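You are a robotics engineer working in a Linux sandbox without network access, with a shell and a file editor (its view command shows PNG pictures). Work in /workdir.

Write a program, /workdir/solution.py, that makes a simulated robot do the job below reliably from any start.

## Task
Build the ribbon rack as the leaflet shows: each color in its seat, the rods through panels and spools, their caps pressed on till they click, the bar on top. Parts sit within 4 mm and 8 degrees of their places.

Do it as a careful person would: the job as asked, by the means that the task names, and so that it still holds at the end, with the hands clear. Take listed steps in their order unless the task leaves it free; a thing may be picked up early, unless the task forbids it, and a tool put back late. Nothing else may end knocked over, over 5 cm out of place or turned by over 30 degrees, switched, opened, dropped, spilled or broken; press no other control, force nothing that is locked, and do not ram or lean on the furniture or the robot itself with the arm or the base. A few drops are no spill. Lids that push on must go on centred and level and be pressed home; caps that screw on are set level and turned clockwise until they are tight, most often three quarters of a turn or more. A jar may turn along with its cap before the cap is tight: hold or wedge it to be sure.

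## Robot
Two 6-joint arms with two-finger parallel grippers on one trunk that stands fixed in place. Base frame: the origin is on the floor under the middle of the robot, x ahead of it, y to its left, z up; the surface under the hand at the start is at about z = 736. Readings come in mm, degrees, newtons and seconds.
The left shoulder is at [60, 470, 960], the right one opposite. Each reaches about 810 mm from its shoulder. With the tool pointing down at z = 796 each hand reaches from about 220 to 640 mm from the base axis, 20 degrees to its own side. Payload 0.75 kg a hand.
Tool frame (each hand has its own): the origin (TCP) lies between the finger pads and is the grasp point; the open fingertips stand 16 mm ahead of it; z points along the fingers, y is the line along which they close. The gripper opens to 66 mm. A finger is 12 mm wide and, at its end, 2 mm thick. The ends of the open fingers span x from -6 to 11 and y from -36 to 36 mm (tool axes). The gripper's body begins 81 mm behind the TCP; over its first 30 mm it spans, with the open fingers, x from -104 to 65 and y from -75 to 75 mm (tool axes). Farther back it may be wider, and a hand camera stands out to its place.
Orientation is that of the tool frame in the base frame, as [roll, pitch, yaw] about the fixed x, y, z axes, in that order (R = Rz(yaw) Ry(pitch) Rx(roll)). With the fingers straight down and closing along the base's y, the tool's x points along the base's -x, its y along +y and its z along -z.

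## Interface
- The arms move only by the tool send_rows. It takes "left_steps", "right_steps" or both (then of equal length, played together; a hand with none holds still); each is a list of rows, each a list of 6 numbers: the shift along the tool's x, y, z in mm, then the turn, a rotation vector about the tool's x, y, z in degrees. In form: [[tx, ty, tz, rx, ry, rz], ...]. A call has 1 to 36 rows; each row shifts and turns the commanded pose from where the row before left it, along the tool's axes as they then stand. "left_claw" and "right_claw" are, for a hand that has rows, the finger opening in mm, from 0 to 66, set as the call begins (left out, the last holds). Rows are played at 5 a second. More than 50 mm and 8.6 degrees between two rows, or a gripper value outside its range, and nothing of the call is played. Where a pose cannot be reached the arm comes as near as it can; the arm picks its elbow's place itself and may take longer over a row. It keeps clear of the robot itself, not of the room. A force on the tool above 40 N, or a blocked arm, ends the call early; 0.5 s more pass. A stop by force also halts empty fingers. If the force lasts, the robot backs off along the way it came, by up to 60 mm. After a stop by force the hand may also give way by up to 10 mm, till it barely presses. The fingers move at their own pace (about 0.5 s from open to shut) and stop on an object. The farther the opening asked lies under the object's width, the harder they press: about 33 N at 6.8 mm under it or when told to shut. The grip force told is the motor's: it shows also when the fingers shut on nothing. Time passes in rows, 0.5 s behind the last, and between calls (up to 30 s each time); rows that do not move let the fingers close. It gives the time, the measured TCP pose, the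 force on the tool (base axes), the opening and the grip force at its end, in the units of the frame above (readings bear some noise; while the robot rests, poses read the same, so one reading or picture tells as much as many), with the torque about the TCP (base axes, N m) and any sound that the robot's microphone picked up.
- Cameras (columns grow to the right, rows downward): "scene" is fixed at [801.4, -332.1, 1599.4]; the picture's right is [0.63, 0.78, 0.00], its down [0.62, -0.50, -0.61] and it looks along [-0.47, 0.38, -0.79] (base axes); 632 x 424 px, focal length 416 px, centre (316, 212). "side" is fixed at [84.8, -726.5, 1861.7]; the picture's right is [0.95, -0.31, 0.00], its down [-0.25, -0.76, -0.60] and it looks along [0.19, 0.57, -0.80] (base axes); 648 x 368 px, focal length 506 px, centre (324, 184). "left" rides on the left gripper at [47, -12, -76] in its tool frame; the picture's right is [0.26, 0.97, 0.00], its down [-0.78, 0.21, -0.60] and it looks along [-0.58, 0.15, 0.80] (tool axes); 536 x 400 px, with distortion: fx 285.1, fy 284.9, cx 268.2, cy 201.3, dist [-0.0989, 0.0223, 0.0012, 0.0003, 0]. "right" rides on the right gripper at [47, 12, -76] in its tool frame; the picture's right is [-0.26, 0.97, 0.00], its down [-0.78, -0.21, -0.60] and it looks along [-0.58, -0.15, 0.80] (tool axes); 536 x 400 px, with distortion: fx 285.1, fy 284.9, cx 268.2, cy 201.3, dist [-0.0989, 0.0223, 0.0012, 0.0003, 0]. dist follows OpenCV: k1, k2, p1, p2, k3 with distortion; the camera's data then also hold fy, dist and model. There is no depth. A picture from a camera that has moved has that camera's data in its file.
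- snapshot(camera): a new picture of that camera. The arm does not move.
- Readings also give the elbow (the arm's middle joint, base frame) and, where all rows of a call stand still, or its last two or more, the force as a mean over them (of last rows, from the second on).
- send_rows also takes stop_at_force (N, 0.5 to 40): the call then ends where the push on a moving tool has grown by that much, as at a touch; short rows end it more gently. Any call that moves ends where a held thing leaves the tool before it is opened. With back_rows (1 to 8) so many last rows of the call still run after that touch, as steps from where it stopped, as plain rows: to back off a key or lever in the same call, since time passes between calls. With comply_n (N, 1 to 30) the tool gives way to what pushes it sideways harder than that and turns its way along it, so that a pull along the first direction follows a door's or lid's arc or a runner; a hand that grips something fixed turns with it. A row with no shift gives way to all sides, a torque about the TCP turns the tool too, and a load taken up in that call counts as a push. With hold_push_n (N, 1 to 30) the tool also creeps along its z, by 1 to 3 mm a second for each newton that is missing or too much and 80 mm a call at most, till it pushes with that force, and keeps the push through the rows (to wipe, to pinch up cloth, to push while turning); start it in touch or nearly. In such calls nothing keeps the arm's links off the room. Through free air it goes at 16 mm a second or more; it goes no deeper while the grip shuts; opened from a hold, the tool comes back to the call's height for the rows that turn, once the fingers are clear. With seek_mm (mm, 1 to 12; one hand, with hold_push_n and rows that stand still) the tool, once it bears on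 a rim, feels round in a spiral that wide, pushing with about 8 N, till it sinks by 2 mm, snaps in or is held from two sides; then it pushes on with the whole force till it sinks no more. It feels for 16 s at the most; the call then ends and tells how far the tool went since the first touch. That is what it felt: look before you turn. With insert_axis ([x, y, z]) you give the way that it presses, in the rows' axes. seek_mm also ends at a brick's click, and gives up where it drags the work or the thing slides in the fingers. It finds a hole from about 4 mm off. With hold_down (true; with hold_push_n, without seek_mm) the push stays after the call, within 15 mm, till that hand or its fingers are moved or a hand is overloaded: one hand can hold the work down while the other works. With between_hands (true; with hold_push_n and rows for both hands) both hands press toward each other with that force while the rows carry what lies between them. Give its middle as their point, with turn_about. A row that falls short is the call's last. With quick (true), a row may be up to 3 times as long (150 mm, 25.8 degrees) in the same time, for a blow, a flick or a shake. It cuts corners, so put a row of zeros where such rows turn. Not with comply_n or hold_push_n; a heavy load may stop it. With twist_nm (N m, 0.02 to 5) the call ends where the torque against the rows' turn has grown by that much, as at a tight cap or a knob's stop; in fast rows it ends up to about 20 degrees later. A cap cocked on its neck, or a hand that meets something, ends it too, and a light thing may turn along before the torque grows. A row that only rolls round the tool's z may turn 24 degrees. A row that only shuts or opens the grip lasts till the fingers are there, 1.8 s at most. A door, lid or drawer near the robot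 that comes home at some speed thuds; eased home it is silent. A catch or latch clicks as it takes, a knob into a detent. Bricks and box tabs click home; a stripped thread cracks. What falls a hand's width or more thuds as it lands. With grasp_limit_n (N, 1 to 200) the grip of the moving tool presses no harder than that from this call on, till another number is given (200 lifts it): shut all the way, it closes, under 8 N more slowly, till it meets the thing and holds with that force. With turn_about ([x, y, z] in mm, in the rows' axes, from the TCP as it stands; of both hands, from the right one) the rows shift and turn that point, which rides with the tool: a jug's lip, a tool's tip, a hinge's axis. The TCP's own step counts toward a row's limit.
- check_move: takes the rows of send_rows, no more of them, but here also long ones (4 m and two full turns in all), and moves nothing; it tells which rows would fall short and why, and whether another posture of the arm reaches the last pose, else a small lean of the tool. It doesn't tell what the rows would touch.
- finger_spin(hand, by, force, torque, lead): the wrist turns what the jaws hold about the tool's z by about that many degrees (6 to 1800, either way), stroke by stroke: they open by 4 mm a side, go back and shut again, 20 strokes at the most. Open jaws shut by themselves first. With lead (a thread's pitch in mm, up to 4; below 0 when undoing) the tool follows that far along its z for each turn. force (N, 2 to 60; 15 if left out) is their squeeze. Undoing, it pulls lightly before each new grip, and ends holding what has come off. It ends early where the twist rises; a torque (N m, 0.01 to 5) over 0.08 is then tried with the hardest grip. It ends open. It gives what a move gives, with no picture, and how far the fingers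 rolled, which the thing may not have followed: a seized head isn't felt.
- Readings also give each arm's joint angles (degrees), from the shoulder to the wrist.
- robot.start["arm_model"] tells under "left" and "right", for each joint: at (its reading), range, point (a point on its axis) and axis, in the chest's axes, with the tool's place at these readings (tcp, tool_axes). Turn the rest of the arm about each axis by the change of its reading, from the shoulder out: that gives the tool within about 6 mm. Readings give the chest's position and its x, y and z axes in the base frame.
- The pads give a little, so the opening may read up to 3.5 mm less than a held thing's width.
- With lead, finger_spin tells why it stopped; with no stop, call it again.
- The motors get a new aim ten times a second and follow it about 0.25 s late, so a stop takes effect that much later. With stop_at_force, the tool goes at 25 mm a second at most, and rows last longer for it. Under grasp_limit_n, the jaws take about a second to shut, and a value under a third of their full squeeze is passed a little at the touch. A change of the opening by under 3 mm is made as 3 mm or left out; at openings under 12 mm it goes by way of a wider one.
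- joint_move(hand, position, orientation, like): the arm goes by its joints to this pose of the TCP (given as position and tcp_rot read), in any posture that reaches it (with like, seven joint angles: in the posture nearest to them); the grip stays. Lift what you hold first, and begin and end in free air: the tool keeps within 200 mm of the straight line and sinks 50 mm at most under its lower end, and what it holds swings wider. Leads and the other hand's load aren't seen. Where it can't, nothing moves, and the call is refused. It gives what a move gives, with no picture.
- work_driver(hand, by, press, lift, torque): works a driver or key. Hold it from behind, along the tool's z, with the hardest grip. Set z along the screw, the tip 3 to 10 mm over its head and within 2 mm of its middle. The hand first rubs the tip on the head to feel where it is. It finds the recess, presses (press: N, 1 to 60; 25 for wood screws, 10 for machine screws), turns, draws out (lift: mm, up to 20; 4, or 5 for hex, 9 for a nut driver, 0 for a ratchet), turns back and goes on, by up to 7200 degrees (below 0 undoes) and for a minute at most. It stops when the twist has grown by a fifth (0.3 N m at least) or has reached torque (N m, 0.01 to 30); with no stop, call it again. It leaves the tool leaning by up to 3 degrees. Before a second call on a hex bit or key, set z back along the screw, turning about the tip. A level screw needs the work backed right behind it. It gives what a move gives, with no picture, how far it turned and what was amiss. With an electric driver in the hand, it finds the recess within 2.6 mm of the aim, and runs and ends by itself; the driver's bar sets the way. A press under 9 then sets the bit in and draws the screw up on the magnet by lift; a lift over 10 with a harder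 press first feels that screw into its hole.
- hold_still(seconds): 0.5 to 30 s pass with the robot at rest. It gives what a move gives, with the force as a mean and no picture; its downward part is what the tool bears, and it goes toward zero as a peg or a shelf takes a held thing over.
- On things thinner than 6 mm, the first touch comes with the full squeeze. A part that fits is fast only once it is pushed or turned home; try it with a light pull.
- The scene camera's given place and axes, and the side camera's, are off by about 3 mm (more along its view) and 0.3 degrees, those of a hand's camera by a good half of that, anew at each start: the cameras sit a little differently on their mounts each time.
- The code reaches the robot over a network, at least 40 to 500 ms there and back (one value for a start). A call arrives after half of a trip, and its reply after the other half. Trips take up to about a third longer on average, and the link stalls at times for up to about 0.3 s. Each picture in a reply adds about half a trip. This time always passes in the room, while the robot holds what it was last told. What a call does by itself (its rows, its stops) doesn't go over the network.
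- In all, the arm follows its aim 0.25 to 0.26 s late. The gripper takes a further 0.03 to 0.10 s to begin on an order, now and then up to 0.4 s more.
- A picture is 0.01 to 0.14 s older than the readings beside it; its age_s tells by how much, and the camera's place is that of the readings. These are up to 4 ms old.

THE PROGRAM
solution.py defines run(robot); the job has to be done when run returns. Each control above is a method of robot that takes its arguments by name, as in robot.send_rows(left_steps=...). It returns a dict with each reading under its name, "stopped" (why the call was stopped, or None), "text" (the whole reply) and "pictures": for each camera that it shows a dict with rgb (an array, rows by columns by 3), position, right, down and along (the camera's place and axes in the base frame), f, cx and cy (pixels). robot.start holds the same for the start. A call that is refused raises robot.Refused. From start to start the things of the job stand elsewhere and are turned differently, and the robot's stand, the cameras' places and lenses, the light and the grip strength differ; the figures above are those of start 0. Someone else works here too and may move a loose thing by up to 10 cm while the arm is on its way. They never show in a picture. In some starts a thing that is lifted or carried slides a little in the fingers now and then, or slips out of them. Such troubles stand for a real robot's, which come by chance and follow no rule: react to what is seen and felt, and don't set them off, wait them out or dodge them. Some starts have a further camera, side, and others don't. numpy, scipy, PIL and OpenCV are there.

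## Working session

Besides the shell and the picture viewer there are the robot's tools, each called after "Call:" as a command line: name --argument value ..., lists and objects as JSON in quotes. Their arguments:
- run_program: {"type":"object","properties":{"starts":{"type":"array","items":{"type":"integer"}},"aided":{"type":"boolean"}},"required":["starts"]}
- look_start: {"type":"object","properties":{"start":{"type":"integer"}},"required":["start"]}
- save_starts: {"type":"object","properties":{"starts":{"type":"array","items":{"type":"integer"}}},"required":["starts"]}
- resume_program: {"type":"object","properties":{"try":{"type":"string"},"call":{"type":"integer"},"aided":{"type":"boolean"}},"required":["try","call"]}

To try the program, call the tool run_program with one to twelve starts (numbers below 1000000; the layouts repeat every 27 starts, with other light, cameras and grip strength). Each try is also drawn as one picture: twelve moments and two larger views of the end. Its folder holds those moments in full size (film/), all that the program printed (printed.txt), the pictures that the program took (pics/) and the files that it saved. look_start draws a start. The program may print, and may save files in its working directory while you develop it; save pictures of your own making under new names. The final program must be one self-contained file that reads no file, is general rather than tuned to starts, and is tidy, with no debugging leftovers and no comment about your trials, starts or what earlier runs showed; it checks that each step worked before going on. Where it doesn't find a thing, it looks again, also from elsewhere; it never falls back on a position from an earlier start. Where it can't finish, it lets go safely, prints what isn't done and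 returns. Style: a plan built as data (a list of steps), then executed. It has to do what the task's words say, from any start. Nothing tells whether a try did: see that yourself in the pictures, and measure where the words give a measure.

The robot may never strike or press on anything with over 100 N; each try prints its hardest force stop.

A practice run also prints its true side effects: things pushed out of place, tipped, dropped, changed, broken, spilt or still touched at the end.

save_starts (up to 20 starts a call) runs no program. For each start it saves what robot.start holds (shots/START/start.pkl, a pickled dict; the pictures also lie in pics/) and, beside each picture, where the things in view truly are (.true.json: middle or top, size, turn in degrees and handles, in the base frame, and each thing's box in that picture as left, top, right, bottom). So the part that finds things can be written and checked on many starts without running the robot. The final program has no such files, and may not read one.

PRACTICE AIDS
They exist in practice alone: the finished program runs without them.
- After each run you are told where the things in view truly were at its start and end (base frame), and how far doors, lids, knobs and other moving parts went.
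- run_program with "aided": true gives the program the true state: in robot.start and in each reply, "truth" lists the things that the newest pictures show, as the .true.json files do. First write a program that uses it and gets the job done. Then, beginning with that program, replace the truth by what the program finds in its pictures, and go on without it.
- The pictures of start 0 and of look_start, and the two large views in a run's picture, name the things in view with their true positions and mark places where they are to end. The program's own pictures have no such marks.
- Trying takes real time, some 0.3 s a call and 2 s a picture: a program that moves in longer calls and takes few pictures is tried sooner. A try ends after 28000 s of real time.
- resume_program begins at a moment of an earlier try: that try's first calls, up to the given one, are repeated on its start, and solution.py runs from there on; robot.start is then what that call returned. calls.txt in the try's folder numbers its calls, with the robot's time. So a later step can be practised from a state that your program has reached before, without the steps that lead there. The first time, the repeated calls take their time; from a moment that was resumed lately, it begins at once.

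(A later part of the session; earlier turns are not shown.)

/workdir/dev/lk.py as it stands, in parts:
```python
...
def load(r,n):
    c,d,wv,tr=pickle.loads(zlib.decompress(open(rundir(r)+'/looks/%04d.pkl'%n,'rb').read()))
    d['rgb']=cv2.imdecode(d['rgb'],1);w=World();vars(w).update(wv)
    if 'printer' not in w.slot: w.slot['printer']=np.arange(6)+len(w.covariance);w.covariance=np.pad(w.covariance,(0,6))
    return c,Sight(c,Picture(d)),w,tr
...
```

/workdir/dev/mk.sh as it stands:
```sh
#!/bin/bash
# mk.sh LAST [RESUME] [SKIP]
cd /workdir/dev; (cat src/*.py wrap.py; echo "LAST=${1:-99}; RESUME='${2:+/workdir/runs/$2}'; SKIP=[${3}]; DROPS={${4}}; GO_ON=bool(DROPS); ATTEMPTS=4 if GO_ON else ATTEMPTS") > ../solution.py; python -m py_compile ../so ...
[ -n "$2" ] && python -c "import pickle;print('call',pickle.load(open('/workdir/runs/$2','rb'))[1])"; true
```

```bash
cd /workdir/dev; awk '/STEP 11/{p=1} p' ../runs/031_start43/log.txt | cut -c1-230 | head -90
```

```text
[284] STEP 11 set_in ['first panel'] real 952 t 541.80
[284] choice 4.20 right base [75.5  0.  18.6] lean 24.00
[285]   mv r [ 491.1 -139.1  876.1] dq [-20.15 -13.66  20.58  -6.84 -11.61  34.86] short [ 0.22  0.03  0.23 -0.23  0.02  0.46] F [0.2, 1.3, 2.5] w 66.00
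[286]    pursue stand [0.87 0.87] 0.79 [ 0.56  0.28  0.6  -0.1   0.07  0.01]
[286]    pursue first panel [0.9 0.9] 0.79 [-0.05  0.    0.05  0.01  0.07 -0.04]
[287]   mv r [ 503.9 -129.   835.7] dq [-0.26  6.68 -3.48  0.33 -2.85 -0.12] short [-0.12  0.05 -0.3   0.31  0.45 -0.42] F [-6.3, -6.1, 1.8] w 28.00
[288]    pursue stand [0.84 0.84] 0.63 [ 0.27 -0.02 -0.13 -0.   -0.03 -0.02]
[289]   mv r [ 509.1 -125.7  819.7] dq [-0.23  2.96 -2.04  0.32 -0.72 -0.46] short [-0.09  0.12 -0.2   0.13 -0.17 -0.16] F [-6.9, -5.1, 1.9] w 28.00
[289]   align [1.49 0.42 0.43] [ 1.49  0.42 -0.43]
[290]   mv r [ 510.8 -125.2  820.4] dq [-0.09  0.12 -0.2   0.13 -0.17 -0.16] short [-0.    0.03  0.05  0.03 -0.05 -0.16] F [-6.1, -6.4, 2.7] w 28.00
[290]   align [0.4  0.03 0.37] [-0.4  -0.03 -0.37]
[291] grasp first panel 8.80 32.60
[292]   mv r [ 509.7 -125.5  864. ] dq [ 0.   -4.27 -1.92  0.49  6.18 -0.61] short [-0.02 -0.06 -0.15  0.08 -0.04 -0.11] F [0.7, 0.7, -5.5] w 8.80
[293]    pursue first panel [0.88 0.88 0.  ] 0.69 [ 0.33  0.19 -0.57 -0.18 -0.32  0.02]
[293]    pursue stand [0.78 0.78] 0.55 [-0.27 -0.73  0.58 -0.03  0.05  0.21]
[293] in hand [ 0.33  0.18 -0.55 -0.18 -0.32  0.02]
[294]   mv r [399.3  31.1 878.1] dq [ 24.83  19.37 -38.62 -20.09  35.72  66.93] short [-0.24  0.25 -0.47  0.12  0.17  0.03] F [0.9, 2.0, 2.7] w 8.80
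[294] watch [  0  35 190] 0.57
[295]   mv l [398.8 194.5 916.3] dq [ 17.95  34.35  -2.29  42.95 -39.82 -98.04] short [-0.   -0.16  0.12  0.15 -0.25 -0.44] F [-4.8, 3.4, -0.1] w 66.00
[296]    pursue base [0.73 0.73] 0.85 [-0.75 -0.81 -1.44 -0.01 -0.02  0.06]
[296]    pursue first panel [0.76 0.76 0.  ] 0.75 [-0.76  0.26 -0.49  0.3  -0.35  0.1 ]
[297]    pursue first panel [0.8 0.8 0. ] 0.69 [ 0.28  0.38 -0.12  0.17  0.54 -0.14]
[297]    pursue base [0.64 0.64] 0.41 [ 0.15 -1.19 -0.15 -0.27  0.21  0.12]
[298]   mv r [404.3  28.  841.3] dq [-0.27  1.69  3.4  -0.39 -4.79  2.06] short [ 0.36  0.01 -0.38 -0.08  0.22 -0.04] F [0.2, -1.1, 1.4] w 8.80
[299]    pursue base [0.69 0.69] 0.85 [-0.03  0.04 -0.    0.01  0.02  0.01]
[299]    pursue first panel [0.75 0.75 0.  ] 0.53 [-0.41  0.1  -0.03  0.11  0.07 -0.02]
[300]    pursue first panel [0.92 0.92 0.  ] 0.69 [ 0.03  0.28 -0.16  0.09  0.07  0.08]
[300]    pursue base [0.68 0.68] 0.34 [ 0.38  0.19 -0.11  0.19  0.06 -0.06]
[301]   mv r [402.5  30.6 835.8] dq [ 0.36  0.3   0.15 -0.24 -0.42  0.34] short [ 0.04 -0.24  0.04  0.05  0.09  0.04] F [1.1, 3.4, 1.0] w 8.80
[301]   align [0.48 0.5  2.24] [ 0.46  0.5  -2.23]
[302]   mv r [402.4  31.  838.9] dq [ 0.04 -0.23  0.01  0.06  0.11  0.03] short [ 0.02 -0.12  0.42 -0.05 -0.39  0.03] F [1.1, 0.9, 1.6] w 8.80
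[302]   align [0.11 0.28 0.89] [0.04 0.28 0.88]
[303]   mv r [402.4  31.2 829.9] dq [ 0.02  0.49  0.89 -0.21 -1.37  0.5 ] short [ 0.03 -0.16  0.41 -0.1  -0.28  0.1 ] F [0.6, 0.3, 2.3] w 8.80
[304]    pursue base [0.68 0.68] 0.84 [ 0.08  0.14 -0.   -0.    0.    0.05]
[304]    pursue first panel [0.74 0.74 2.  ] 0.42 [ 0.   -0.1   0.43  0.13  0.13 -0.38]
[305]    pursue first panel [0.86 0.86 0.  ] 0.66 [-0.11  0.3  -0.22 -0.1   0.03  0.39]
[305]    pursue base [0.58 0.58] 0.29 [-0.51 -0.02  0.43  0.08  0.14 -0.06]
[305]  stage 9 [0.02 0.22 9.37] [-0.04  0.02 -0.08]
[306]   mv r [402.7  31.1 821.4] dq [ 0.04  0.71  0.57 -0.24 -1.17  0.53] short [ 0.03 -0.03  0.33 -0.05 -0.28  0.13] F [1.6, 1.0, 1.8] w 8.80
[307]    pursue base [0.68 0.68] 0.85 [ 0.09  0.01  0.02 -0.    0.    0.02]
[307]    pursue first panel [0.59 0.59 2.  ] 0.38 [-0.01 -0.4   0.07  0.24 -0.05 -0.02]
[308]    pursue first panel [0.88 0.88 0.  ] 0.65 [-0.26  0.2  -0.12 -0.18  0.3   0.1 ]
[308]    pursue base [0.64 0.64] 0.26 [ 0.04 -0.23 -0.01  0.08 -0.01 -0.02]
[308]  stage -0.50 [-0.61  0.24  0.83] [-0.04  0.26  0.02]
[310]   mv r [379.8  36.7 883.9] dq [ 2.32 -5.77  0.43  0.51  5.78 -0.1 ] short [-0.01  0.61  0.34  0.1   0.2  -0.4 ] F [7.0, 13.2, 0.2] w 20.00
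[312]    pursue base [0.75 0.75] 0.52 [-0.11 -0.62 -0.39 -0.03 -0.05 -0.08]
[312]    pursue first panel [0.84 0.84] 0.77 [-0.15  0.17 -0.12  0.06  0.01  0.02]
[312] seated first panel [-0.15  0.16 -0.11] 0.06 (0.84 0.77) (0.72 1.00)
[312] choice 0.16 left base [-75.5   0.   18.6] lean 8.00
[313]   mv r [ 299.1 -439.8 1060.1] dq [-58.49 -72.56  64.02  23.7   15.33 -71.62] short [-0.31 -0.01  0.01 -0.01  0.09 -0.42] F [5.5, 0.8, 2.9] w 65.60
[314]   mv l [394.3  30.2 877. ] dq [ 29.5   28.25 -46.2  -49.15  20.   139.34] short [-0.04 -0.    0.1  -0.05  0.14  0.24] F [0.9, -1.3, 3.2] w 66.00
[315]    pursue base [0.79 0.79] 0.85 [ 0.75 -1.29  0.07 -0.21  0.01 -0.01]
[315]    pursue first panel [0.88 0.88] 0.87 [-0.02 -0.07 -0.09 -0.06 -0.01  0.01]
[316]   mv l [400.1  33.4 834.5] dq [-0.7   3.87  0.81  0.29 -4.17  0.1 ] short [ 0.09 -0.06 -0.24 -0.09 -0.25  0.2 ] F [-3.0, 4.5, 1.9] w 28.00
[317]    pursue base [0.77 0.77] 0.59 [ 0.03 -0.35 -0.03 -0.06  0.06  0.05]
[318]   mv l [403.8  31.5 819.9] dq [-0.12  1.81 -0.2  -0.06 -2.05  0.19] short [ 0.06  0.21 -0.18  0.04  0.07 -0.11] F [1.1, -1.0, 2.1] w 28.00
[318]   align [0.49 0.55 1.13] [-0.49  0.55 -1.13]
[319] grasp first panel 8.80 32.50
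[320]   mv l [404.2  31.2 863.3] dq [-0.   -3.29 -2.83  0.28  6.08 -0.7 ] short [ 0.07 -0.32  0.46 -0.03 -0.2  -0.  ] F [-0.2, -0.5, -4.9] w 8.80
[321]    pursue first panel [0.89 0.89 0.  ] 0.81 [ 0.07  0.69 -0.77  0.22 -0.13 -0.06]
[321]    pursue base [0.78 0.78] 0.51 [0.1  0.53 0.02 0.04 0.02 0.02]
[321] in hand [ 0.07  0.68 -0.74  0.22 -0.13 -0.06]
[322] REPLY stopped in row 6 (left hand): the held thing left the tool; the commanded pose is now the measured one {} ['stopped in row 6 (left hand): the held thing left the tool; the commanded pose is now the measured one']
[322] TROUBLE a move was cut short: stopped in row 6 (left hand): the held thing left the tool; the commanded pose is now the measured one
[324]   mv l [415.2  94.5 983.9] dq [ 0.61 -2.87 -6.61  0.12  9.49 -0.25] short [ 0.17 -0.4   0.2  -0.26 -0.29  0.25] F [0.4, 0.4, -3.9] w 11.20
[327]   mv r [ 301.4 -439.1 1119.1] dq [ -0.04   1.06 -12.39   0.    11.33  -0.  ] short [-0.31 -0.53  0.26  0.23  0.2  -0.3 ] F [-3.8, -0.9, -5.9] w 65.60
[330]   mv l [ 279.4  199.5 1063.8] dq [ -3.96 -27.72  27.66  15.87  11.57  23.5 ] short [-0.14  0.35  0.34  0.07 -0.19 -0.2 ] F [5.2, -4.9, 2.3] w 65.60
[331]   mv r [ 281.4 -199.4 1060.1] dq [ 37.34  21.99 -10.08  10.92  -6.43  57.4 ] short [ 0.07 -0.25  0.33  0.04 -0.01  0.1 ] F [-4.3, -5.7, -2.2] w 65.60
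[335] search first panel 0 [0.31 0.27 0.14 0.1  0.1  0.1 ] scene camera
[336]   mv l [ 279.4  280.9 1059.4] dq [ -3.99  -5.63   7.4  -10.75   5.8  -64.33] short [ 0.04  0.23 -0.36  0.06  0.19  0.07] F [3.4, -4.3, 2.5] w 65.60
[337]   mv r [ 280.7 -279.6 1059.7] dq [ -3.51  -6.48   7.38 -10.64   5.82 -63.84] short [-0.03 -0.34  0.27  0.15 -0.11 -0.24] F [4.8, 4.6, 1.1] w 65.60
[341] search first panel 1 [0.24 0.23 0.14 0.13 0.12 0.11] scene camera
[342]   mv l [ 280.   359.7 1060. ] dq [-17.89  -9.05   9.19   4.56  -1.13  22.29] short [-0.02 -0.02  0.02 -0.05  0.08  0.19] F [5.0, -2.8, 1.8] w 65.60
[343]   mv r [ 280.  -358.5 1059.8] dq [-17.98  -9.35   9.53   4.64  -1.08  22.06] short [-0.31 -0.18  0.13  0.01  0.04 -0.54] F [6.6, 2.1, 3.1] w 65.60
[347] search first panel 2 [0.27 0.24 0.21 0.12 0.08 0.08] scene camera
[348]   mv l [ 300.1  450.7 1060.4] dq [-21.21  -5.99   4.75  -0.74  -6.45  28.76] short [ 0.14 -0.04  0.12  0.1  -0.1   0.06] F [4.0, 0.0, 2.0] w 65.60
[349]   mv r [ 300.5 -449.5 1059.6] dq [-21.57  -6.34   4.64  -0.71  -6.48  28.1 ] short [-0.22 -0.14  0.02  0.15  0.11 -0.2 ] F [4.0, 0.9, 2.2] w 65.60
[353] search first panel 3 [0.25 0.25 0.11 0.11 0.1  0.08] scene camera
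[354]   mv l [ 340.5  198.8 1057.8] dq [ 42.52  25.93 -27.82  -4.01  -1.25 -37.59] short [-0.09 -0.38  0.11 -0.02  0.14 -0.29] F [-4.7, 4.9, -3.3] w 65.60
[355]   mv r [ 342.1 -200.7 1060.4] dq [ 42.36  26.22 -27.97  -3.83  -1.1  -37.89] short [ 0.29 -0.39  0.55 -0.01 -0.39  0.21] F [-6.1, -4.5, -4.0] w 65.60
[359] search first panel 4 [0.28 0.22 0.12 0.12 0.1  0.1 ] scene camera
[360]   mv l [ 399.1  329.7 1059.6] dq [-21.72  -4.53   5.32   0.14  -1.12 -26.85] short [-0.18  0.11 -0.21  0.16  0.04  0.05] F [7.0, -3.7, 3.1] w 65.60
[361]   mv r [ 401.8 -330.5 1059.6] dq [-21.4   -4.38   5.66  -0.02  -1.38 -26.47] short [ 0.14 -0.31  0.32  0.04 -0.09 -0.07] F [7.3, 2.9, 2.0] w 65.60
[365] search first panel 5 [0.26 0.23 0.22 0.21 0.2  0.17] scene camera
[366]   mv l [ 329.8  560.5 1060.6] dq [-42.34  -7.63   9.73   2.15   9.98  23.18] short [ 0.15  0.07  0.07 -0.05 -0.1  -0.02] F [6.1, 1.3, 1.8] w 65.60
[367]   mv r [ 330.1 -557.6 1061.2] dq [-42.2   -8.48  10.23   2.08   9.91  23.  ] short [-0.52  0.1   0.04  0.02 -0.14 -0.6 ] F [6.2, -1.8, 1.3] w 65.60
[371] search first panel 6 [0.3  0.25 0.14 0.14 0.12 0.05] scene camera
[371] choice inf left base [-75.5   0.   18.6] lean 64.00
[371] TROUBLE the first panel is out of reach
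[373]   mv l [ 340.   566.4 1119.5] dq [ -0.42   3.09 -14.72   0.03  11.62   0.01] short [-0.04  0.22 -0.26  0.01  0.24 -0.19] F [-5.6, -1.9, -4.7] w 65.60
```

View /workdir/runs/031_start43/film.png

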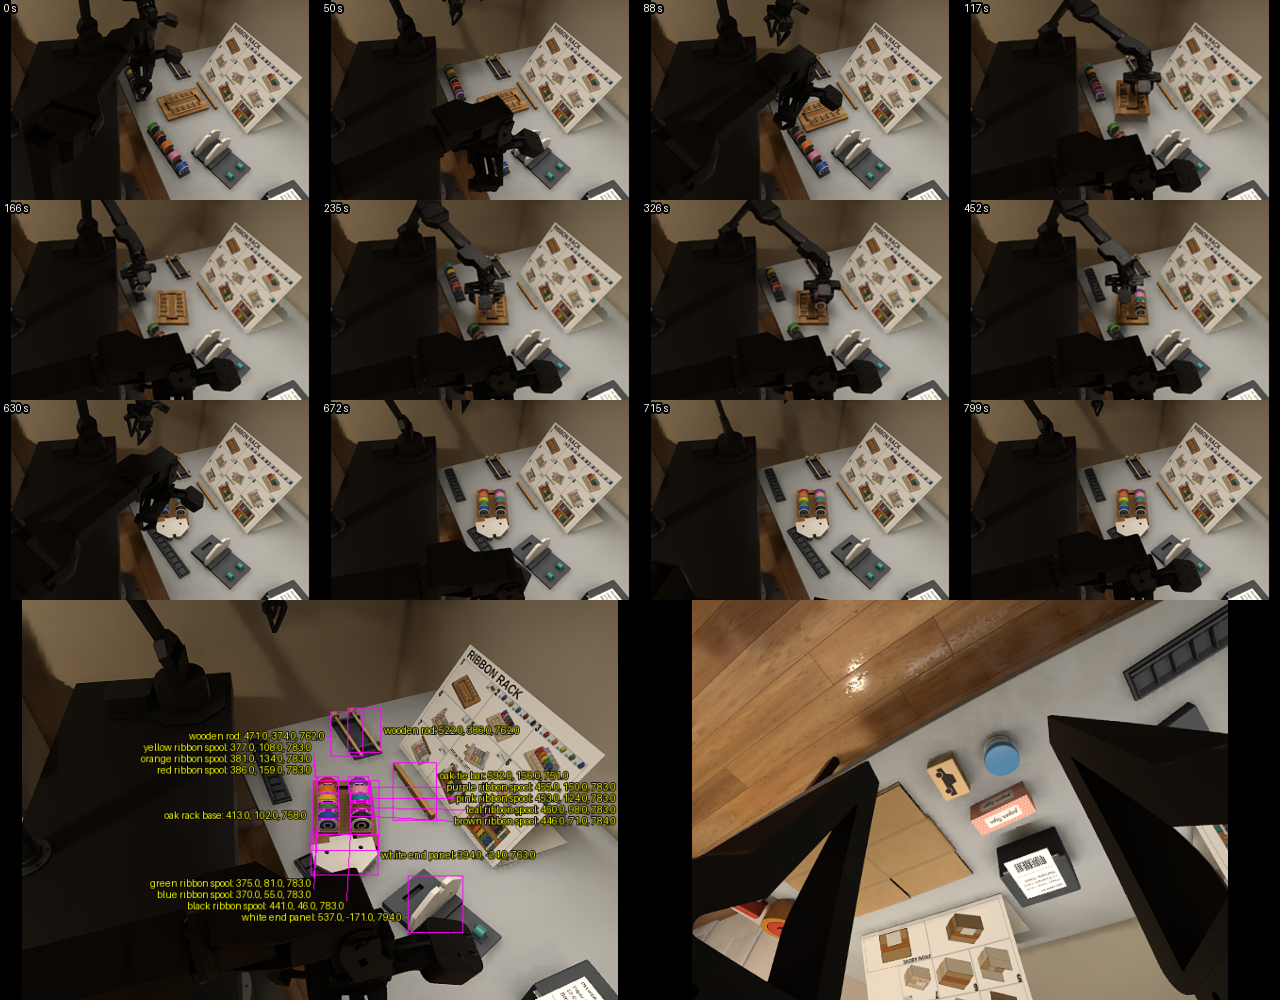

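```bash
cd /workdir/dev; cat src/20_kit.py; grep -l "held thing left" ../runs/*/log.txt | xargs grep -H -m2 "REPLY.*held thing left" | cut -c1-110
```

```text
# ---------------------------------------------------------------------------------------------------
# The kit. Round parts have their axis along x; holders have their origin on the table.

COLOURS = dict(  # as multiples of the table's grey
    table=(1, 1, 1), oak=(1.04, .79, .54), pine=(1, .8, .56), white=(.88, .84, .76), slate=(.42, .43, .47),
    bore=(.25, .21, .17), slot=(.45, .3, .17), finger=(.16, .15, .13), bulk=(.16, .15, .13), cap=(.3, .62, .58),
    red=(.85, .21, .16), orange=(1.15, .6, .17), yellow=(1.1, .9, .15), green=(.39, .73, .31),
    blue=(.26, .44, .87), purple=(.53, .29, .67), pink=(1.18, .72, .83), teal=(.2, .61, .58),
    brown=(.6, .35, .2), black=(.2, .18, .17), coal=(.26, .26, .26), flange=(.88, .84, .76), paper=(1.4, 1.4, 1.4))
STUFFS = list(COLOURS)
TABLE, BULK = STUFFS.index("table"), STUFFS.index("bulk")
PAINTED = [number for number, stuff in enumerate(STUFFS) if stuff not in ("bore", "slot", "finger", "flange")]
TABLE_LEVEL, DARK_LEVEL = 140.0, 8.0
LOG_COLOURS = np.log(np.array(list(COLOURS.values())) * TABLE_LEVEL + DARK_LEVEL)

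PLATE_TOP, ROW_Y, SEAT_PITCH, PANEL_X = 18.0, 36.0, 26.2, 75.5
HOLE_Z, NOTCH_Z, PANEL_TOP, TENON_LENGTH = 22.8, 67.0, 81.0, 15.0
ROD_LENGTH, HEAD_LENGTH, BAR_NOTCH = 172.0, 17.4, 6.0
PANEL_Z, AXIS_Z, DIVIDER_HEIGHT, CAP_X, CAP_BORE = 18.6, 41.4, 14.0, 92.6, 8.0


def seats(y, z, count, height, stuff):
    """Two sloping rails with dividers between them."""
    rail, end = ((10.4, 0), (20.3, 0), (20.3, 7.3), (17.2, 7.3)), count * SEAT_PITCH / 2 + 1.4
    ridge = ((-1.5, 0), (1.5, 0), (1.5, height - 4), (0.5, height), (-0.5, height), (-1.5, height - 4))
    return ([prism(-end, end, [(y + side * a, z + b) for a, b in rail], stuff) for side in (-1, 1)]
            + [Solid([[(x + a, y + side * 14, z + b) for a, b in ridge] for side in (-1, 1)], stuff)
               for x in (np.arange(count + 1) - count / 2) * SEAT_PITCH])


def base_shape():
    solids = [box((-100, 100), (-70, 70), (0, PLATE_TOP), "oak")]
    for side in (-1, 1):
        solids.append(box(side * PANEL_X + np.r_[-5.75, 5.75], (-25.8, 25.8), (17, PLATE_TOP + 0.02), "slot"))
        solids += seats(side * ROW_Y, PLATE_TOP, 5, DIVIDER_HEIGHT, "pine")
    return Shape(solids)


def spool_shape(colour):
    return Shape([drum(-10.4, 10.4, 21.7, colour), drum(-11.1, -9.7, 23, "flange"), drum(9.7, 11.1, 23, "flange"),
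                  drum(-11.12, 11.12, 16.8, colour), drum(-11.14, 11.14, 9.5, "flange"),
                  drum(-11.16, 11.16, 6.2, "bore")])


def panel_shape():
    outline = [(-66, 0), (66, 0), (66, 45.3), (40.5, NOTCH_Z), (-40.5, NOTCH_Z), (-66, 45.3)]
    solids = [prism(-5, 5, outline, "white"), box((-5, 5), (-25, 25), (-TENON_LENGTH, 0), "white")]
    for side in (-1, 1):
        ear = [(side * y, z) for y, z in ((6.75, NOTCH_Z), (40.5, NOTCH_Z), (24, PANEL_TOP), (6.75, PANEL_TOP))]
        solids += [prism(-5, 5, ear, "white"), drum(-5.02, 5.02, 4.5, "bore", side * ROW_Y, HOLE_Z)]
    return Shape(solids)


def rod_shape():
    shape = Shape([knob(0, -HEAD_LENGTH, 11, 2.5, "pine"),
                   lathed([(-1, 3.9), (ROD_LENGTH - 5.5, 3.9), (ROD_LENGTH, 1.7)], "pine")])
    shape.stress[shape.edges[:, 0, 0] > ROD_LENGTH - 6] = 8  # seen from the head, only the tip shows the tilt
    return shape


def cap_shape():
    return Shape([knob(-8.5, 8.5, 11, 2.7, "cap"), drum(-8.52, 0, 4, "finger")])


def bar_shape():
    feet = ((-94, -PANEL_X - 5.8), (5.8 - PANEL_X, PANEL_X - 5.8), (PANEL_X + 5.8, 94))
    return Shape([box((-94, 94), (-6, 6), (BAR_NOTCH, 18), "oak")]
                 + [box(xs, (-6, 6), (0, BAR_NOTCH), "oak") for xs in feet])


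def tray_shape():
    return Shape([box((-123, 123), (-24, 24), (0, 5), "coal")] + seats(0, 5, 9, 7.5, "coal"))


def stand_shape():
    return Shape([box((-25, 75), (-60, 60), (0, 17.5), "slate"), box((75, 165), (-60, 60), (0, 7), "slate")]
                 + [box((120.5, 148.5), (y - 1.5, y + 1.5), (7, 10), "slate") for y in (-38.5, -19.5, 19.5, 38.5)])


def cradle_shape():
    return Shape([box((-7.2, 163.5), (-40, 40), (0, 4.6), "slate")]
                 + [box((x - 4, x + 4), ys, (4.6, 21.8), "slate") for x in (16, 140.7)
                    for ys in ((-40, -30), (-22, 22), (30, 40))])


def printer_shape():
    return Shape([box((-55, 55), (-60, 60), (0, 70), "slate"), box((-87, 33), (-40, 40), (70, 71), "paper")])


@functools.lru_cache
def finger_shape(opening):
    """Both fingers in the tool's axes, from sections given as (z, least x, most x, inner face, outer face)."""
    def piece(side, stuff, *sections):
        return Solid([[(x, side * (opening / 2 + y), z) for x, y in ((a, near), (b, near), (b, far), (a, far))]
                      for z, a, b, near, far in sections], stuff)

    widest = (-41, -32, 33, 5, 27)
    return Shape([solid for side in (-1, 1) for solid in (
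        piece(side, "finger", (16, -0.8, 9.6, 0, 0.3), (-20, -13.4, 15.7, 3.4, 19.5)),
        piece(side, "bulk", (-15, -14, 17, 2.7, 19), widest),
        piece(side, "bulk", widest, (-72, -28, 28, 7, 32)))])


def tray(*colours):
    return {f"{colour} spool": shift(2 * SEAT_PITCH * (place - 2), 0, 28.5) for place, colour in enumerate(colours)}


PACKING = {  # what stands on the table, with the parts that come in it
    "base": {},
    "first tray": tray("teal", "yellow", "black", "red", "purple"),
    "second tray": tray("green", "brown", "orange", "pink", "blue"),
    "stand": {"first panel": shift(0, 0, 18.4), "second panel": shift(50, 0, 18.4),
              "first cap": shift(134.4, 29, 18.1), "second cap": shift(134.4, -29, 18.1)},
    "cradle": {"first rod": shift(0.8, 25.9, 20.4), "second rod": shift(0.8, -25.9, 20.4)},
    "bar": {},
    "printer": {}}


def kind_of(name):
    return name.split()[-1]


def shape_of(name):
    makers = dict(base=base_shape, tray=tray_shape, stand=stand_shape, cradle=cradle_shape, bar=bar_shape,
                  printer=printer_shape, panel=panel_shape, rod=rod_shape, cap=cap_shape,
                  spool=lambda: spool_shape(name.split()[0]))
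    return makers[kind_of(name)]()


SHAPES = {name: shape_of(name) for holder, parts in PACKING.items() for name in (holder, *parts)}


../runs/021_start11/log.txt:[451] REPLY stopped in row 11 (right hand): the held thing left the tool; the comm
../runs/023_start2/log.txt:[475] REPLY stopped in row 12 (right hand): the held thing left the tool; the comma
../runs/023_start8/log.txt:[619] REPLY stopped in row 6 (left hand): the held thing left the tool; the command
../runs/024_start28/log.txt:[50] REPLY stopped in row 7 (left hand): the held thing left the tool; the command
../runs/025_start9/log.txt:[264] REPLY stopped in row 5 (right hand): the held thing left the tool; the comman
../runs/026_start17/log.txt:[744] REPLY stopped in row 35 (left hand): the held thing left the tool; the comma
../runs/031_start43/log.txt:[322] REPLY stopped in row 6 (left hand): the held thing left the tool; the comman
```

```bash
cd /workdir/dev; cat src/60_sight.py
```

```text
# ---------------------------------------------------------------------------------------------------
# Seeing

WORK_AREA = np.array([[170, -750], [760, 1000]])
TONES = np.array([[1, 1, 1], [1, 0, -1], [-1, 2, -1]]) / [[3], [2], [4]]  # brightness and two kinds of hue
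# The share of an outline that a picture bears out, the share that is in view, the weight of the edges that agree.
Fit = collections.namedtuple("Fit", "match in_view evidence world")


def in_work_area(points):
    return np.all((points[..., :2] > WORK_AREA[0]) & (points[..., :2] < WORK_AREA[1]), -1)


def grid(low, high, step):
    return np.stack(np.meshgrid(np.arange(low[0], high[0], step), np.arange(low[1], high[1], step)), -1)


TABLE_SPOTS = np.insert(grid(*WORK_AREA, 10).reshape(-1, 2), 2, 0, axis=1)


def spots_under(name, pose):
    """Which of TABLE_SPOTS lie under a thing in that pose on the table, or next to it."""
    corners, spots = SHAPES[name].corners[:, :2], apply(inverse(pose), TABLE_SPOTS)[:, :2]
    return np.all((spots > corners.min(0) - 10) & (spots < corners.max(0) + 10), 1)


def fair_shares(stuffs):
    """Weights for samples that give small patches of a colour a say."""
    weights = np.bincount(stuffs)[stuffs] ** -0.5
    return weights / weights.sum()


def surface_samples(pieces, random):
    """Points, normals and stuffs on (shape, pose) pieces that stand on the table, and on the table round them."""
    corners = np.vstack([apply(pose, shape.corners) for shape, pose in pieces])
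    middle, size = (corners.min(0) + corners.max(0)) / 2, np.linalg.norm(np.ptp(corners, axis=0)) / 2 + 20
    rays = unit(np.insert(grid((-size, -size), (size, size), 2.5), 2, 3000, axis=-1))
    flat, found = rays.reshape(-1, 3), []
    for slant, side in ((45, 45), (45, 135), (45, 225), (45, 315), (0, 0)):
        eye = shift(*middle) @ turn(Z, side * DEG) @ turn(X, np.pi - slant * DEG) @ shift(z=-3000)
        depth, owner, stuff, normal = cast([(shape, inverse(eye) @ pose) for shape, pose in pieces], flat)
        depth[owner < 0] = eye[2, 3] / flat[owner < 0, 2]
        samples = np.c_[apply(eye, flat * depth[:, None]), normal @ eye[:3, :3].T + np.outer(owner < 0, Z), stuff]
        found.append(samples[(owner >= 0) & np.isin(stuff, PAINTED)])
    away = cv2.distanceTransform((owner < 0).reshape(rays.shape[:2]).astype(np.uint8), cv2.DIST_L2, 3).ravel()
    found, around = np.vstack(found), samples[(away > 2) & (away < 6)]
    chosen = np.vstack([random.choice(found, 130, p=fair_shares(found[:, 6].astype(int))), random.choice(around, 50)])
    return chosen[:, :3], chosen[:, 3:6], chosen[:, 6].astype(int)


class Sight:
    """Compares one picture with a world, and corrects the world by it."""

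    def __init__(self, camera, picture):
        self.frame, self.picture = f"{camera} camera", picture
        self.random = np.random.default_rng(0)
        self.likeness = None

    def _scene(self, world):
        names = [*HANDS, *world.things()]
        to_camera = inverse(world.pose(self.frame))
        return names, [(world.shape(name), to_camera @ world.pose(name)) for name in names]

    def _outline(self, world, wanted):
        """The outline of the wanted things, which of them each point belongs to, and the points' weights."""
        names, scene = self._scene(world)
        numbers = [names.index(name) for name in wanted]
        outline = Outline(self.picture, scene, numbers, spacing=3)
        member = np.argmax(outline.owner[:, None] == numbers, 1)
        weight = np.where(outline.bold, 0.15, 0.05)
        return outline, member, weight / np.maximum(1, np.bincount(member, weight, len(wanted)) / 25)[member]

    def _window(self, world, names, margin=0):
        """The corners of the part of the picture that those things lie in."""
        pixels = np.vstack([self.picture.project(apply(world.pose(name, self.frame), world.shape(name).corners))
                            for name in names])
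        return np.clip([pixels.min(0) - margin, pixels.max(0) + margin], 0, self.picture.size - 1)

    def fit(self, world, wanted):
        """Lays the wanted things' outlines on the picture's edges."""
        wanted = [name for name in wanted if np.ptp(self._window(world, [name]), axis=0).min() > 2]
        if not wanted:
            return
        own = world.slopes(self.frame)
        to_camera = adjoint(inverse(world.pose(self.frame)))
        motions = np.array([to_camera @ (world.slopes(name) - own) for name in wanted])
        modes = world.modes(np.vstack(motions * np.repeat([1, 100], 3)[:, None]))
        motions, step, information = motions @ modes, np.zeros(modes.shape[1]), None
        for attempt in range(4):
            outline, member, weight = self._outline(world, wanted)
            if len(member) < 12:
                break
            slopes = np.einsum("ni,nij->nj", outline.slopes(), motions[member])
            spread = np.percentile(np.linalg.norm(slopes, axis=1), 80) if attempt == 0 else 1.5
            offsets, worth = outline.search(int(np.clip(3 * spread, 5, 60)))
            offsets += (slopes @ step)[:, None]
            if spread > 2:
                better, information, _ = best_step(slopes, offsets, worth, weight, self.random)
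            else:
                better, information, _ = settle(slopes, offsets, worth, weight, step, spread + 0.5)
            world.correct(modes @ (better - step))
            moved, step = np.abs(slopes @ (better - step)).max(), better
            if moved < 1.5:
                break
        if information is not None:
            world.learn(modes, information)

    def edge_match(self, world, wanted):
        """How well the picture bears out the things' outlines."""
        outline, _, weight = self._outline(world, wanted)
        if not outline.outer.any():
            return Fit(0, 0, 0, world)
        offsets, worth = outline.search(4)
        votes = np.sum(worth * np.exp(-0.5 * (offsets / 1.1) ** 2), 1)
        matched = np.minimum(1, votes / np.where(outline.bold, 0.7, 0.4))
        return Fit(np.average(matched, weights=weight * outline.outer), outline.share_in_view, matched @ weight, world)

    def tried_fit(self, world, name, spread, about=np.eye(4), start=np.zeros(6)):
        """Fits a thing with all on it in a copy of the world, after a step and a loosening in the axes of a pose."""
        trial = world.copy()
        trial.local[name] = trial.local[name] @ about @ from_step(start) @ inverse(about)
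        trial.loosen(name, spread, about)
        self.fit(trial, trial.things(name))
        return self.edge_match(trial, trial.things(name))

    def _on_level(self, world, pixels, height):
        """Where rays through the pixels meet the level of that height, in the table's frame."""
        eye = world.pose(self.frame, "table")
        rays = self.picture.rays(pixels) @ eye[:3, :3].T
        return eye[:3, 3] + rays * (eye[2, 3] - height) / np.maximum(-rays[..., 2:], 1e-3)

    def _light(self, world):
        """The colour that the table would have at each pixel, shadows included."""
        pixels = grid((4, 4), self.picture.size, 8)
        owner = cast(self._scene(world)[1], self.picture.rays(pixels.reshape(-1, 2)))[1].reshape(pixels.shape[:2])
        beside = cv2.dilate((owner >= len(HANDS)).astype(np.uint8), np.ones((7, 7))) > 0
        region = (beside if beside.sum() > 300 else in_work_area(self._on_level(world, pixels, 0))) & (owner < 0)
        seen = self.picture.colours(pixels) + 1
        sample = seen[region | ~region.any()]
        usual = np.median(sample[sample[:, 2] >= 0.65 * np.percentile(sample[:, 2], 90)], 0)
        shade = np.log(seen / usual)
        grey = np.all(np.abs(shade @ TONES.T + (0.25, 0, 0)) < (0.5, 0.1, 0.05), 2) & (owner < 0)
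        sums = cv2.GaussianBlur(np.insert(shade, 3, 1, axis=2) * grey[..., None], (0, 0), 4)
        return usual * np.exp(cv2.resize(sums[..., :3] / (sums[..., 3:] + 0.05), self.picture.size.tolist()))

    def _likeness(self, world):
        """For each stuff, a map from 0 to 1 of how much each pixel looks like it."""
        if self.likeness is None:
            relative = self.picture.rgb / self._light(world)
            tones = (np.log(relative * TABLE_LEVEL + DARK_LEVEL) @ TONES.T).astype(np.float32)
            costs = []
            for stuff, tone in zip(STUFFS, LOG_COLOURS @ TONES.T):
                hue = np.linalg.norm(tone[1:])
                spread = np.array([0.25 if stuff == "table" else 0.4, 0.04 + 0.22 * hue, 0.025 + 0.08 * hue])
                costs.append((tones - tone.astype(np.float32)) ** 2 @ (0.5 / spread ** 2) + np.log(spread.prod()))
            self.likeness = np.exp(np.minimum(np.min(costs, 0), -1.0) - costs).astype(np.float32)
            pale = [STUFFS.index(stuff) for stuff in ("table", "paper", "white")]
            self.likeness[pale[:2]] = np.maximum(self.likeness[pale[:2]], 0.9 * self.likeness[pale].max(0))
        return self.likeness

    def colour_match(self, world, wanted):
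        """How well the things' colours are where they should be, and how bare the table is round them (0 to 1)."""
        names, scene = self._scene(world)
        low, high = self._window(world, wanted, margin=10).astype(int)
        stride = 1 + int(np.sqrt(np.prod(high - low)) / 70)
        pixels = grid(low, high + 1, stride)
        _, owner, stuff, _ = cast(scene, self.picture.rays(pixels.reshape(-1, 2)))
        likeness = self._likeness(world)[stuff, pixels[..., 1].ravel(), pixels[..., 0].ravel()]
        own = np.isin(owner, [names.index(name) for name in wanted])
        away = cv2.distanceTransform((~own).reshape(pixels.shape[:2]).astype(np.uint8), cv2.DIST_L2, 3).ravel()
        own &= np.isin(stuff, PAINTED)
        around = (owner < 0) & (away > 2.5 / stride) & (away < 6 / stride + 1)
        return (likeness[own] @ fair_shares(stuff[own]) if own.any() else 0.0,
                likeness[around].mean() if around.any() else 1.0)

    def bareness(self, world):
        """For each of TABLE_SPOTS: above 0 if it looks like the bare table, below 0 if not, 0 if it is out of sight."""
        pixels = self.picture.project(apply(world.pose("table", self.frame), TABLE_SPOTS))
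        nearest = np.clip(pixels + 0.5, 0, self.picture.size - 1).astype(int)
        in_sight = self.picture.shows(pixels) & (cast(self._scene(world)[1], self.picture.rays(nearest))[1] < 0)
        return in_sight * (cv2.blur(self._likeness(world)[TABLE], (3, 3))[nearest[:, 1], nearest[:, 0]] - 0.6)

    def likely_places(self, world, pieces):
        """Up to three poses on the table at which pieces that are not yet in the world may stand."""
        points, normals, stuffs = surface_samples(pieces, self.random)
        inside = stuffs != TABLE
        pixels = grid((0, 0), self.picture.size, 3)
        taken = cast(self._scene(world)[1], self.picture.rays(pixels.reshape(-1, 2)))[1].reshape(pixels.shape[:2]) >= 0
        likeness, eye = self._likeness(world), world.pose(self.frame, "table")

        def scores(places):
            turns = Rotation.from_rotvec(places[:, 2:] * Z).as_matrix().transpose(0, 2, 1)
            at = points @ turns + (places * (1, 1, 0))[:, None]
            facing = np.maximum(np.sum(normals @ turns * unit(eye[:3, 3] - at[:, :1]), -1), 1e-3)
            seen = self.picture.project(apply(inverse(eye), at))
            column, row = np.clip(seen + 0.5, 0, self.picture.size - 1).astype(int).transpose(2, 0, 1)
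            good = np.where(self.picture.shows(seen) & ~taken[row // 3, column // 3],
                            likeness[stuffs, row, column], np.where(inside, 0.2, 0.7))
            return (np.average(good[:, inside], 1, facing[:, inside]) * (0.1 + 0.9 * good[:, ~inside].mean(1) ** 2)
                    * in_work_area(places))

        def turned_round(places):
            across = points[:, 0].min() + points[:, 0].max()
            return places + np.c_[across * np.cos(places[:, 2]), across * np.sin(places[:, 2]), [np.pi] * len(places)]

        seeds = []
        for sample in np.flatnonzero(inside)[:24]:
            spots = self._on_level(world, pixels, points[sample, 2])
            worth = likeness[stuffs[sample], ::3, ::3] ** 2 * (in_work_area(spots) & ~taken) + 1e-9
            spots = self.random.choice(spots.reshape(-1, 3), 300, p=worth.ravel() / worth.sum())
            turns = Rotation.from_rotvec(self.random.uniform(-np.pi, np.pi, (300, 1)) * Z)
            seeds.append(np.c_[(spots - turns.apply(points[sample]))[:, :2], turns.as_rotvec()[:, 2]])
        places, lever = np.vstack(seeds), np.array([1, 1, np.abs(points[:, :2]).max()])
        values = scores(places)
        for count, scatter in ((400, 14), (300, 10), (200, 8), (100, 6), (100, 4), (60, 3)):
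            places = places[np.argsort(-values)[:count]]
            places[count // 2:] = turned_round(places[:count // 2])
            tries = places + np.insert(self.random.normal(0, scatter, (9, count, 3)), 0, 0, axis=0) / lever
            tried = scores(tries.reshape(-1, 3)).reshape(10, count)
            places, values = tries[tried.argmax(0), np.arange(count)], tried.max(0)
        best = []
        while len(best) < 3 and values.max() > 0.15:
            place = places[values.argmax()]
            best.append(shift(*place[:2]) @ turn(Z, place[2]))
            values[(np.linalg.norm((places - place)[:, :2], axis=1) < 35) & (np.cos(places[:, 2] - place[2]) > 0.8)] = 0
        return best

    def guesses(self, world, name, restings, homes):
        """Copies of the world that have the thing somewhere on the table, or in one of its (holder, pose) homes."""
        for resting in restings:
            pieces = [(SHAPES[name], resting)] + [(SHAPES[part], resting @ world.local[part])
                                                  for part in SHAPES if world.parent.get(part) == name]
            for place in self.likely_places(world, pieces):
                guess = world.copy()
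                guess.put(name, "table", place @ resting, play(0, 0))
                guess.loosen(name, play((80, 80, 0), (0, 0, 20)), inverse(resting))
                guess.tie(name, self.frame, guess.pose(name, self.frame), play(12, 8))
                yield guess
        for (holder, pose), spread in itertools.product(homes, (SEATED, play(4, 6))):
            if world.lineage(holder):
                guess = world.copy()
                guess.put(name, holder, pose, free_play(name, spread))
                yield guess

    def judge(self, guess, name):
        """Fits a thing in a guessed world, and tells how well the picture bears it out (0 to 1)."""
        self.fit(guess, guess.things(name))
        edges, in_view, *_ = self.edge_match(guess, guess.things(name))
        colours, bare = self.colour_match(guess, guess.things(name))
        return edges * colours * (bare ** 2 * in_view if guess.parent[name] == "table" else min(1, 3 * in_view))
```

```bash
cd /workdir/runs; for r in 021_start11 023_start2 023_start8 024_start28 025_start9 026_start17; do echo == $r; grep -E "STEP|held thing left|DROP" $r/log.txt | grep -B1 -m1 "held thing" | cut -c1-120; grep -B3 -A3 -m1 "REPLY.*held thing left" $r/log.txt | cut -c1-150; done; grep -H "slid in\|slipped out" */log.txt | cut -c1-120
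```

```text
== 021_start11
[437] STEP 14 press_on ['first cap'] real 1267 t 783.50
[451] REPLY stopped in row 11 (right hand): the held thing left the tool; the commanded pose is now the measured one {} 
[446] TROUBLE the stand is not where it was
[448]   mv l [ 298.2  439.4 1118.7] dq [  0.07   1.06 -12.39  -0.01  11.33   0.01] short [-0.02 -0.12 -0.28  0.01  0.02 -0.19] F [-4.7, -0.5, -5.6] w 
[450]   mv l [ 278.8  200.4 1062.2] dq [ 37.07  22.37 -10.62  11.15  -6.55  57.55] short [-0.1   0.46 -0.12  0.05  0.06  0.05] F [-4.3, 6.1, -2.9] w 6
[451] REPLY stopped in row 11 (right hand): the held thing left the tool; the commanded pose is now the measured one {} ['stopped in row 11 (right han
[451] TROUBLE a move was cut short: stopped in row 11 (right hand): the held thing left the tool; the commanded pose is now the measured one
[453]   mv l [ 287.4  208.  1119.2] dq [ -1.75   2.08 -13.84   0.26  11.88   0.52] short [ 0.    0.84 -1.36  0.14  0.29  0.02] F [-4.4, 4.7, -5.8] w 6
[456]   mv r [ 441.7 -213.2 1000.1] dq [ -2.85  -0.04 -10.47  -0.46  10.76   1.6 ] short [-0.13 -0.33 -0.01  0.04 -0.1   0.2 ] F [-9.1, -4.5, -3.6] w 
== 023_start2
[409] STEP 16 press_on ['second cap'] real 1041 t 698.00
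[475] REPLY stopped in row 12 (right hand): the held thing left the tool; the commanded pose is now the measured one {} 
[473]   mv l [471.6  48.8 800. ] dq [ 0.05 -0.04  0.07 -0.07  0.23  0.09] short [ 0.1  -0.1   0.17 -0.08 -0.1  -0.11] F [-6.8, 5.2, 1.9] w 39.90
[473]   align [0.07 0.87 0.17] [ 0.07  0.87 -0.17]
[474] grasp second rod 20.40 33.00
[475] REPLY stopped in row 12 (right hand): the held thing left the tool; the commanded pose is now the measured one {} ['stopped in row 12 (right han
[475] TROUBLE a move was cut short: stopped in row 12 (right hand): the held thing left the tool; the commanded pose is now the measured one
[479]   mv r [ 475.8 -218.7  863.3] dq [-3.41 -8.83  3.69 -4.15  5.56  2.56] short [ 0.17 -0.03 -0.26 -0.15 -0.07  0.36] F [5.5, 2.8, -2.9] w 11.10
[481]   mv l [ 274.8  196.9 1063.9] dq [  9.2  -38.97  13.23 -31.35  40.8  140.88] short [-0.82  0.29  0.36 -0.25 -0.53  0.68] F [5.5, -3.2, 0.8] w 65
== 023_start8
[580] STEP 17 set_in ['bar'] real 1564 t 1002.10
[619] REPLY stopped in row 6 (left hand): the held thing left the tool; the commanded pose is now the measured one {} ['
[618]    pursue bar [0.88] 0.42 [ 0.07  0.44 -0.44 -0.41 -1.98 -0.4 ]
[618]    pursue base [0.49] 0.00 [-0.35 -0.15  0.09  0.    0.02  0.06]
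[618] in hand [ 0.07  0.44 -0.43 -0.41 -1.98 -0.4 ]
[619] REPLY stopped in row 6 (left hand): the held thing left the tool; the commanded pose is now the measured one {} ['stopped in row 6 (left hand): 
[619] TROUBLE a move was cut short: stopped in row 6 (left hand): the held thing left the tool; the commanded pose is now the measured one
[621]   mv l [350.3  -9.8 928.8] dq [ 0.68 -2.92 -6.07  0.13  9.01 -0.32] short [ 0.   -0.97  0.78  0.24 -0.16 -0.32] F [-0.6, 0.1, -3.3] w 11.10
[624]   mv r [ 302.8 -439.9 1121.8] dq [  0.02   1.18 -12.5   -0.    11.32   0.01] short [-0.11 -1.05  0.64  0.07 -0.23  0.01] F [-4.6, -1.0, -4.1] w 
== 024_start28
[0] STEP 0 make_handy ['base'] real 0 t 0.00
[50] REPLY stopped in row 7 (left hand): the held thing left the tool; the commanded pose is now the measured one {} ['s
[48]   align [1.   2.61 4.23] [1.   2.61 4.23]
[49]   mv l [464.2  42.3 802.2] dq [ 0.06  0.13  0.5  -0.12 -0.03 -0.03] short [ 0.08  0.63 -0.56 -0.21  0.61  0.27] F [7.2, -5.5, 9.9] w 40.60
[49]   align [0.91 1.72 3.98] [0.91 1.72 3.98]
[50] REPLY stopped in row 7 (left hand): the held thing left the tool; the commanded pose is now the measured one {} ['stopped in row 7 (left hand): t
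[50] TROUBLE a move was cut short: stopped in row 7 (left hand): the held thing left the tool; the commanded pose is now the measured one
[52]   mv l [468.5  45.3 864.1] dq [-0.4  -2.7  -6.16 -0.05  8.87  0.19] short [ 0.   -0.47  0.95 -0.05 -0.75 -0.31] F [0.6, -0.9, -4.1] w 10.90
[55]   mv r [ 300.9 -441.9 1175.1] dq [  0.08   3.22 -14.7   -0.02  11.49   0.01] short [ 0.04  0.33 -0.7   0.05  0.28  0.21] F [-4.4, -1.8, -6.0] w 6
== 025_start9
[255] STEP 11 set_in ['first panel'] real 677 t 462.40
[264] REPLY stopped in row 5 (right hand): the held thing left the tool; the commanded pose is now the measured one {} [
[263]    pursue first panel [0.89] 0.78 [ 0.44 -0.41 -0.41  0.22 -0.57 -0.3 ]
[263]    pursue stand [0.84] 0.70 [-0.05 -0.32 -0.1  -0.04 -0.03 -0.  ]
[263] in hand [ 0.43 -0.41 -0.41  0.23 -0.57 -0.29]
[264] REPLY stopped in row 5 (right hand): the held thing left the tool; the commanded pose is now the measured one {} ['stopped in row 5 (right hand)
[264] TROUBLE a move was cut short: stopped in row 5 (right hand): the held thing left the tool; the commanded pose is now the measured one
[266]   mv l [ 302.8  438.9 1118.6] dq [  0.04   1.09 -12.42  -0.    11.33   0.01] short [ 0.   -0.69  0.25 -0.04  0.24  0.01] F [-3.4, 0.7, -5.1] w 6
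[269]   mv r [ 471.2 -157.1  988.4] dq [-0.14 -7.11  0.07 -0.05  7.03  0.02] short [-0.03 -0.13  0.16 -0.04  0.3   0.12] F [2.1, 2.8, -1.8] w 11.10
== 026_start17
[618] DROP first rod [497.7  410.93 804.18]
[744] REPLY stopped in row 35 (left hand): the held thing left the tool; the commanded pose is now the measured one {'he
[743]    pursue first rod [ 0.36  0.36 21.  ] 0.97 [ 0.95  0.23  0.74 -0.    2.13  1.77]
[743]    pursue cradle [0.55 0.55] 0.61 [ 1.58  1.01  0.13 -0.02  0.01  0.01]
[743] in hand [ 0.93  0.23  0.75 -0.    2.13  1.77]
[744] REPLY stopped in row 35 (left hand): the held thing left the tool; the commanded pose is now the measured one {'heard': 'thud'} ['heard: thud', 
[744] TROUBLE a move was cut short: stopped in row 35 (left hand): the held thing left the tool; the commanded pose is now the measured one
[746]   mv l [421.2 446.7 939.3] dq [ -8.14 -11.44   4.47 -15.51   5.23  11.83] short [ 0.17 -0.01  0.06 -0.61  0.13  0.63] F [6.0, 0.6, -3.2] w 10.90
[749]   mv r [ 300.8 -439.9 1117. ] dq [ -0.01   1.03 -12.36   0.    11.33  -0.01] short [-0.   -0.34  0.03  0.01  0.27  0.49] F [-4.2, -0.2, -4.3] w 
021_start7/log.txt:[438] TROUBLE the first cap has slid in the fingers
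021_start7/log.txt:[456] TROUBLE the first cap has slid in the fingers
025_start10/log.txt:[305] TROUBLE the first panel has slid in the fingers
025_start9/log.txt:[294] TROUBLE the first panel has slid in the fingers
025_start9/log.txt:[323] TROUBLE the first panel has slid in the fingers
025_start9/log.txt:[331] TROUBLE the first panel has slid in the fingers
026_start18/log.txt:[682] TROUBLE the first rod has slid in the fingers
026_start18/log.txt:[688] TROUBLE the first rod has slid in the fingers
027_start21/log.txt:[301] TROUBLE the first panel has slid in the fingers
027_start21/log.txt:[309] TROUBLE the first panel has slid in the fingers
027_start21/log.txt:[350] TROUBLE the first panel has slid in the fingers
027_start21/log.txt:[375] TROUBLE the first panel has slid in the fingers
027_start22/log.txt:[155] TROUBLE the pink spool has slid in the fingers
028_start21/log.txt:[120] TROUBLE the brown spool has slid in the fingers
030_start21/log.txt:[123] TROUBLE the brown spool has slid in the fingers
```

```bash
cd /workdir; python - <<'E'
import json,glob
seen={}
for s in range(100):
    f=glob.glob(f'shots/{s}/pics/*scene*.true.json')
    if not f: print('none',s); continue
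    t=json.load(open(f[0])); t=t if isinstance(t,list) else t.get('things',t)
    b=[x for x in t if 'base' in x['name']]; bar=[x for x in t if 'bar' in x['name']]
    c=lambda x: tuple(round(v) for v in (x[0].get('centre') or x[0].get('middle'))[:2]) if x else None
    seen.setdefault(s%27,[]).append((s,c(b)))
for k,v in seen.items(): print(' '.join(f'{s}:{b}' for s,b in v).replace(', ',','))
E
```

```text
0:(413,69) 27:(415,-81) 54:(413,69) 81:(413,69)
1:(467,47) 28:(472,460) 55:(467,47) 82:(472,460)
2:(515,-17) 29:(515,-17) 56:(459,80) 83:(459,80)
3:(381,440) 30:(407,242) 57:(381,440) 84:(381,440)
4:(459,25) 31:(459,25) 58:(459,25) 85:(459,25)
5:(462,98) 32:(462,98) 59:(462,98) 86:(462,98)
6:(468,133) 33:(468,133) 60:(468,133) 87:(468,133)
7:(439,207) 34:(439,207) 61:(439,207) 88:(439,207)
8:(428,153) 35:(427,153) 62:(428,153) 89:(427,153)
9:(464,89) 36:(464,89) 63:(464,89) 90:(464,89)
10:(448,37) 37:(448,37) 64:(448,37) 91:(448,37)
11:(506,61) 38:(506,61) 65:(506,61) 92:(506,61)
12:(473,-7) 39:(473,-7) 66:(473,-7) 93:(473,-7)
13:(467,44) 40:(467,44) 67:(467,44) 94:(467,44)
14:(452,121) 41:(452,120) 68:(452,120) 95:(452,121)
15:(470,35) 42:(451,133) 69:(470,35) 96:(451,133)
16:(465,114) 43:(465,114) 70:(465,114) 97:(465,114)
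17:(454,90) 44:(454,90) 71:(454,90) 98:(454,90)
18:(458,93) 45:(458,93) 72:(458,93) 99:(458,93)
19:(520,26) 46:(520,26) 73:(520,26)
20:(424,30) 47:(424,30) 74:(424,30)
21:(509,64) 48:(509,64) 75:(509,64)
22:(438,82) 49:(438,82) 76:(438,82)
23:(427,-42) 50:(427,-42) 77:(427,-42)
24:(487,132) 51:(487,132) 78:(487,132)
25:(440,20) 52:(440,20) 79:(440,21)
26:(485,-38) 53:(485,-38) 80:(485,-38)
```

```bash
cd /workdir/dev; cp -r src src_bak9; ./mk.sh 99
```

```text
(no output)
```

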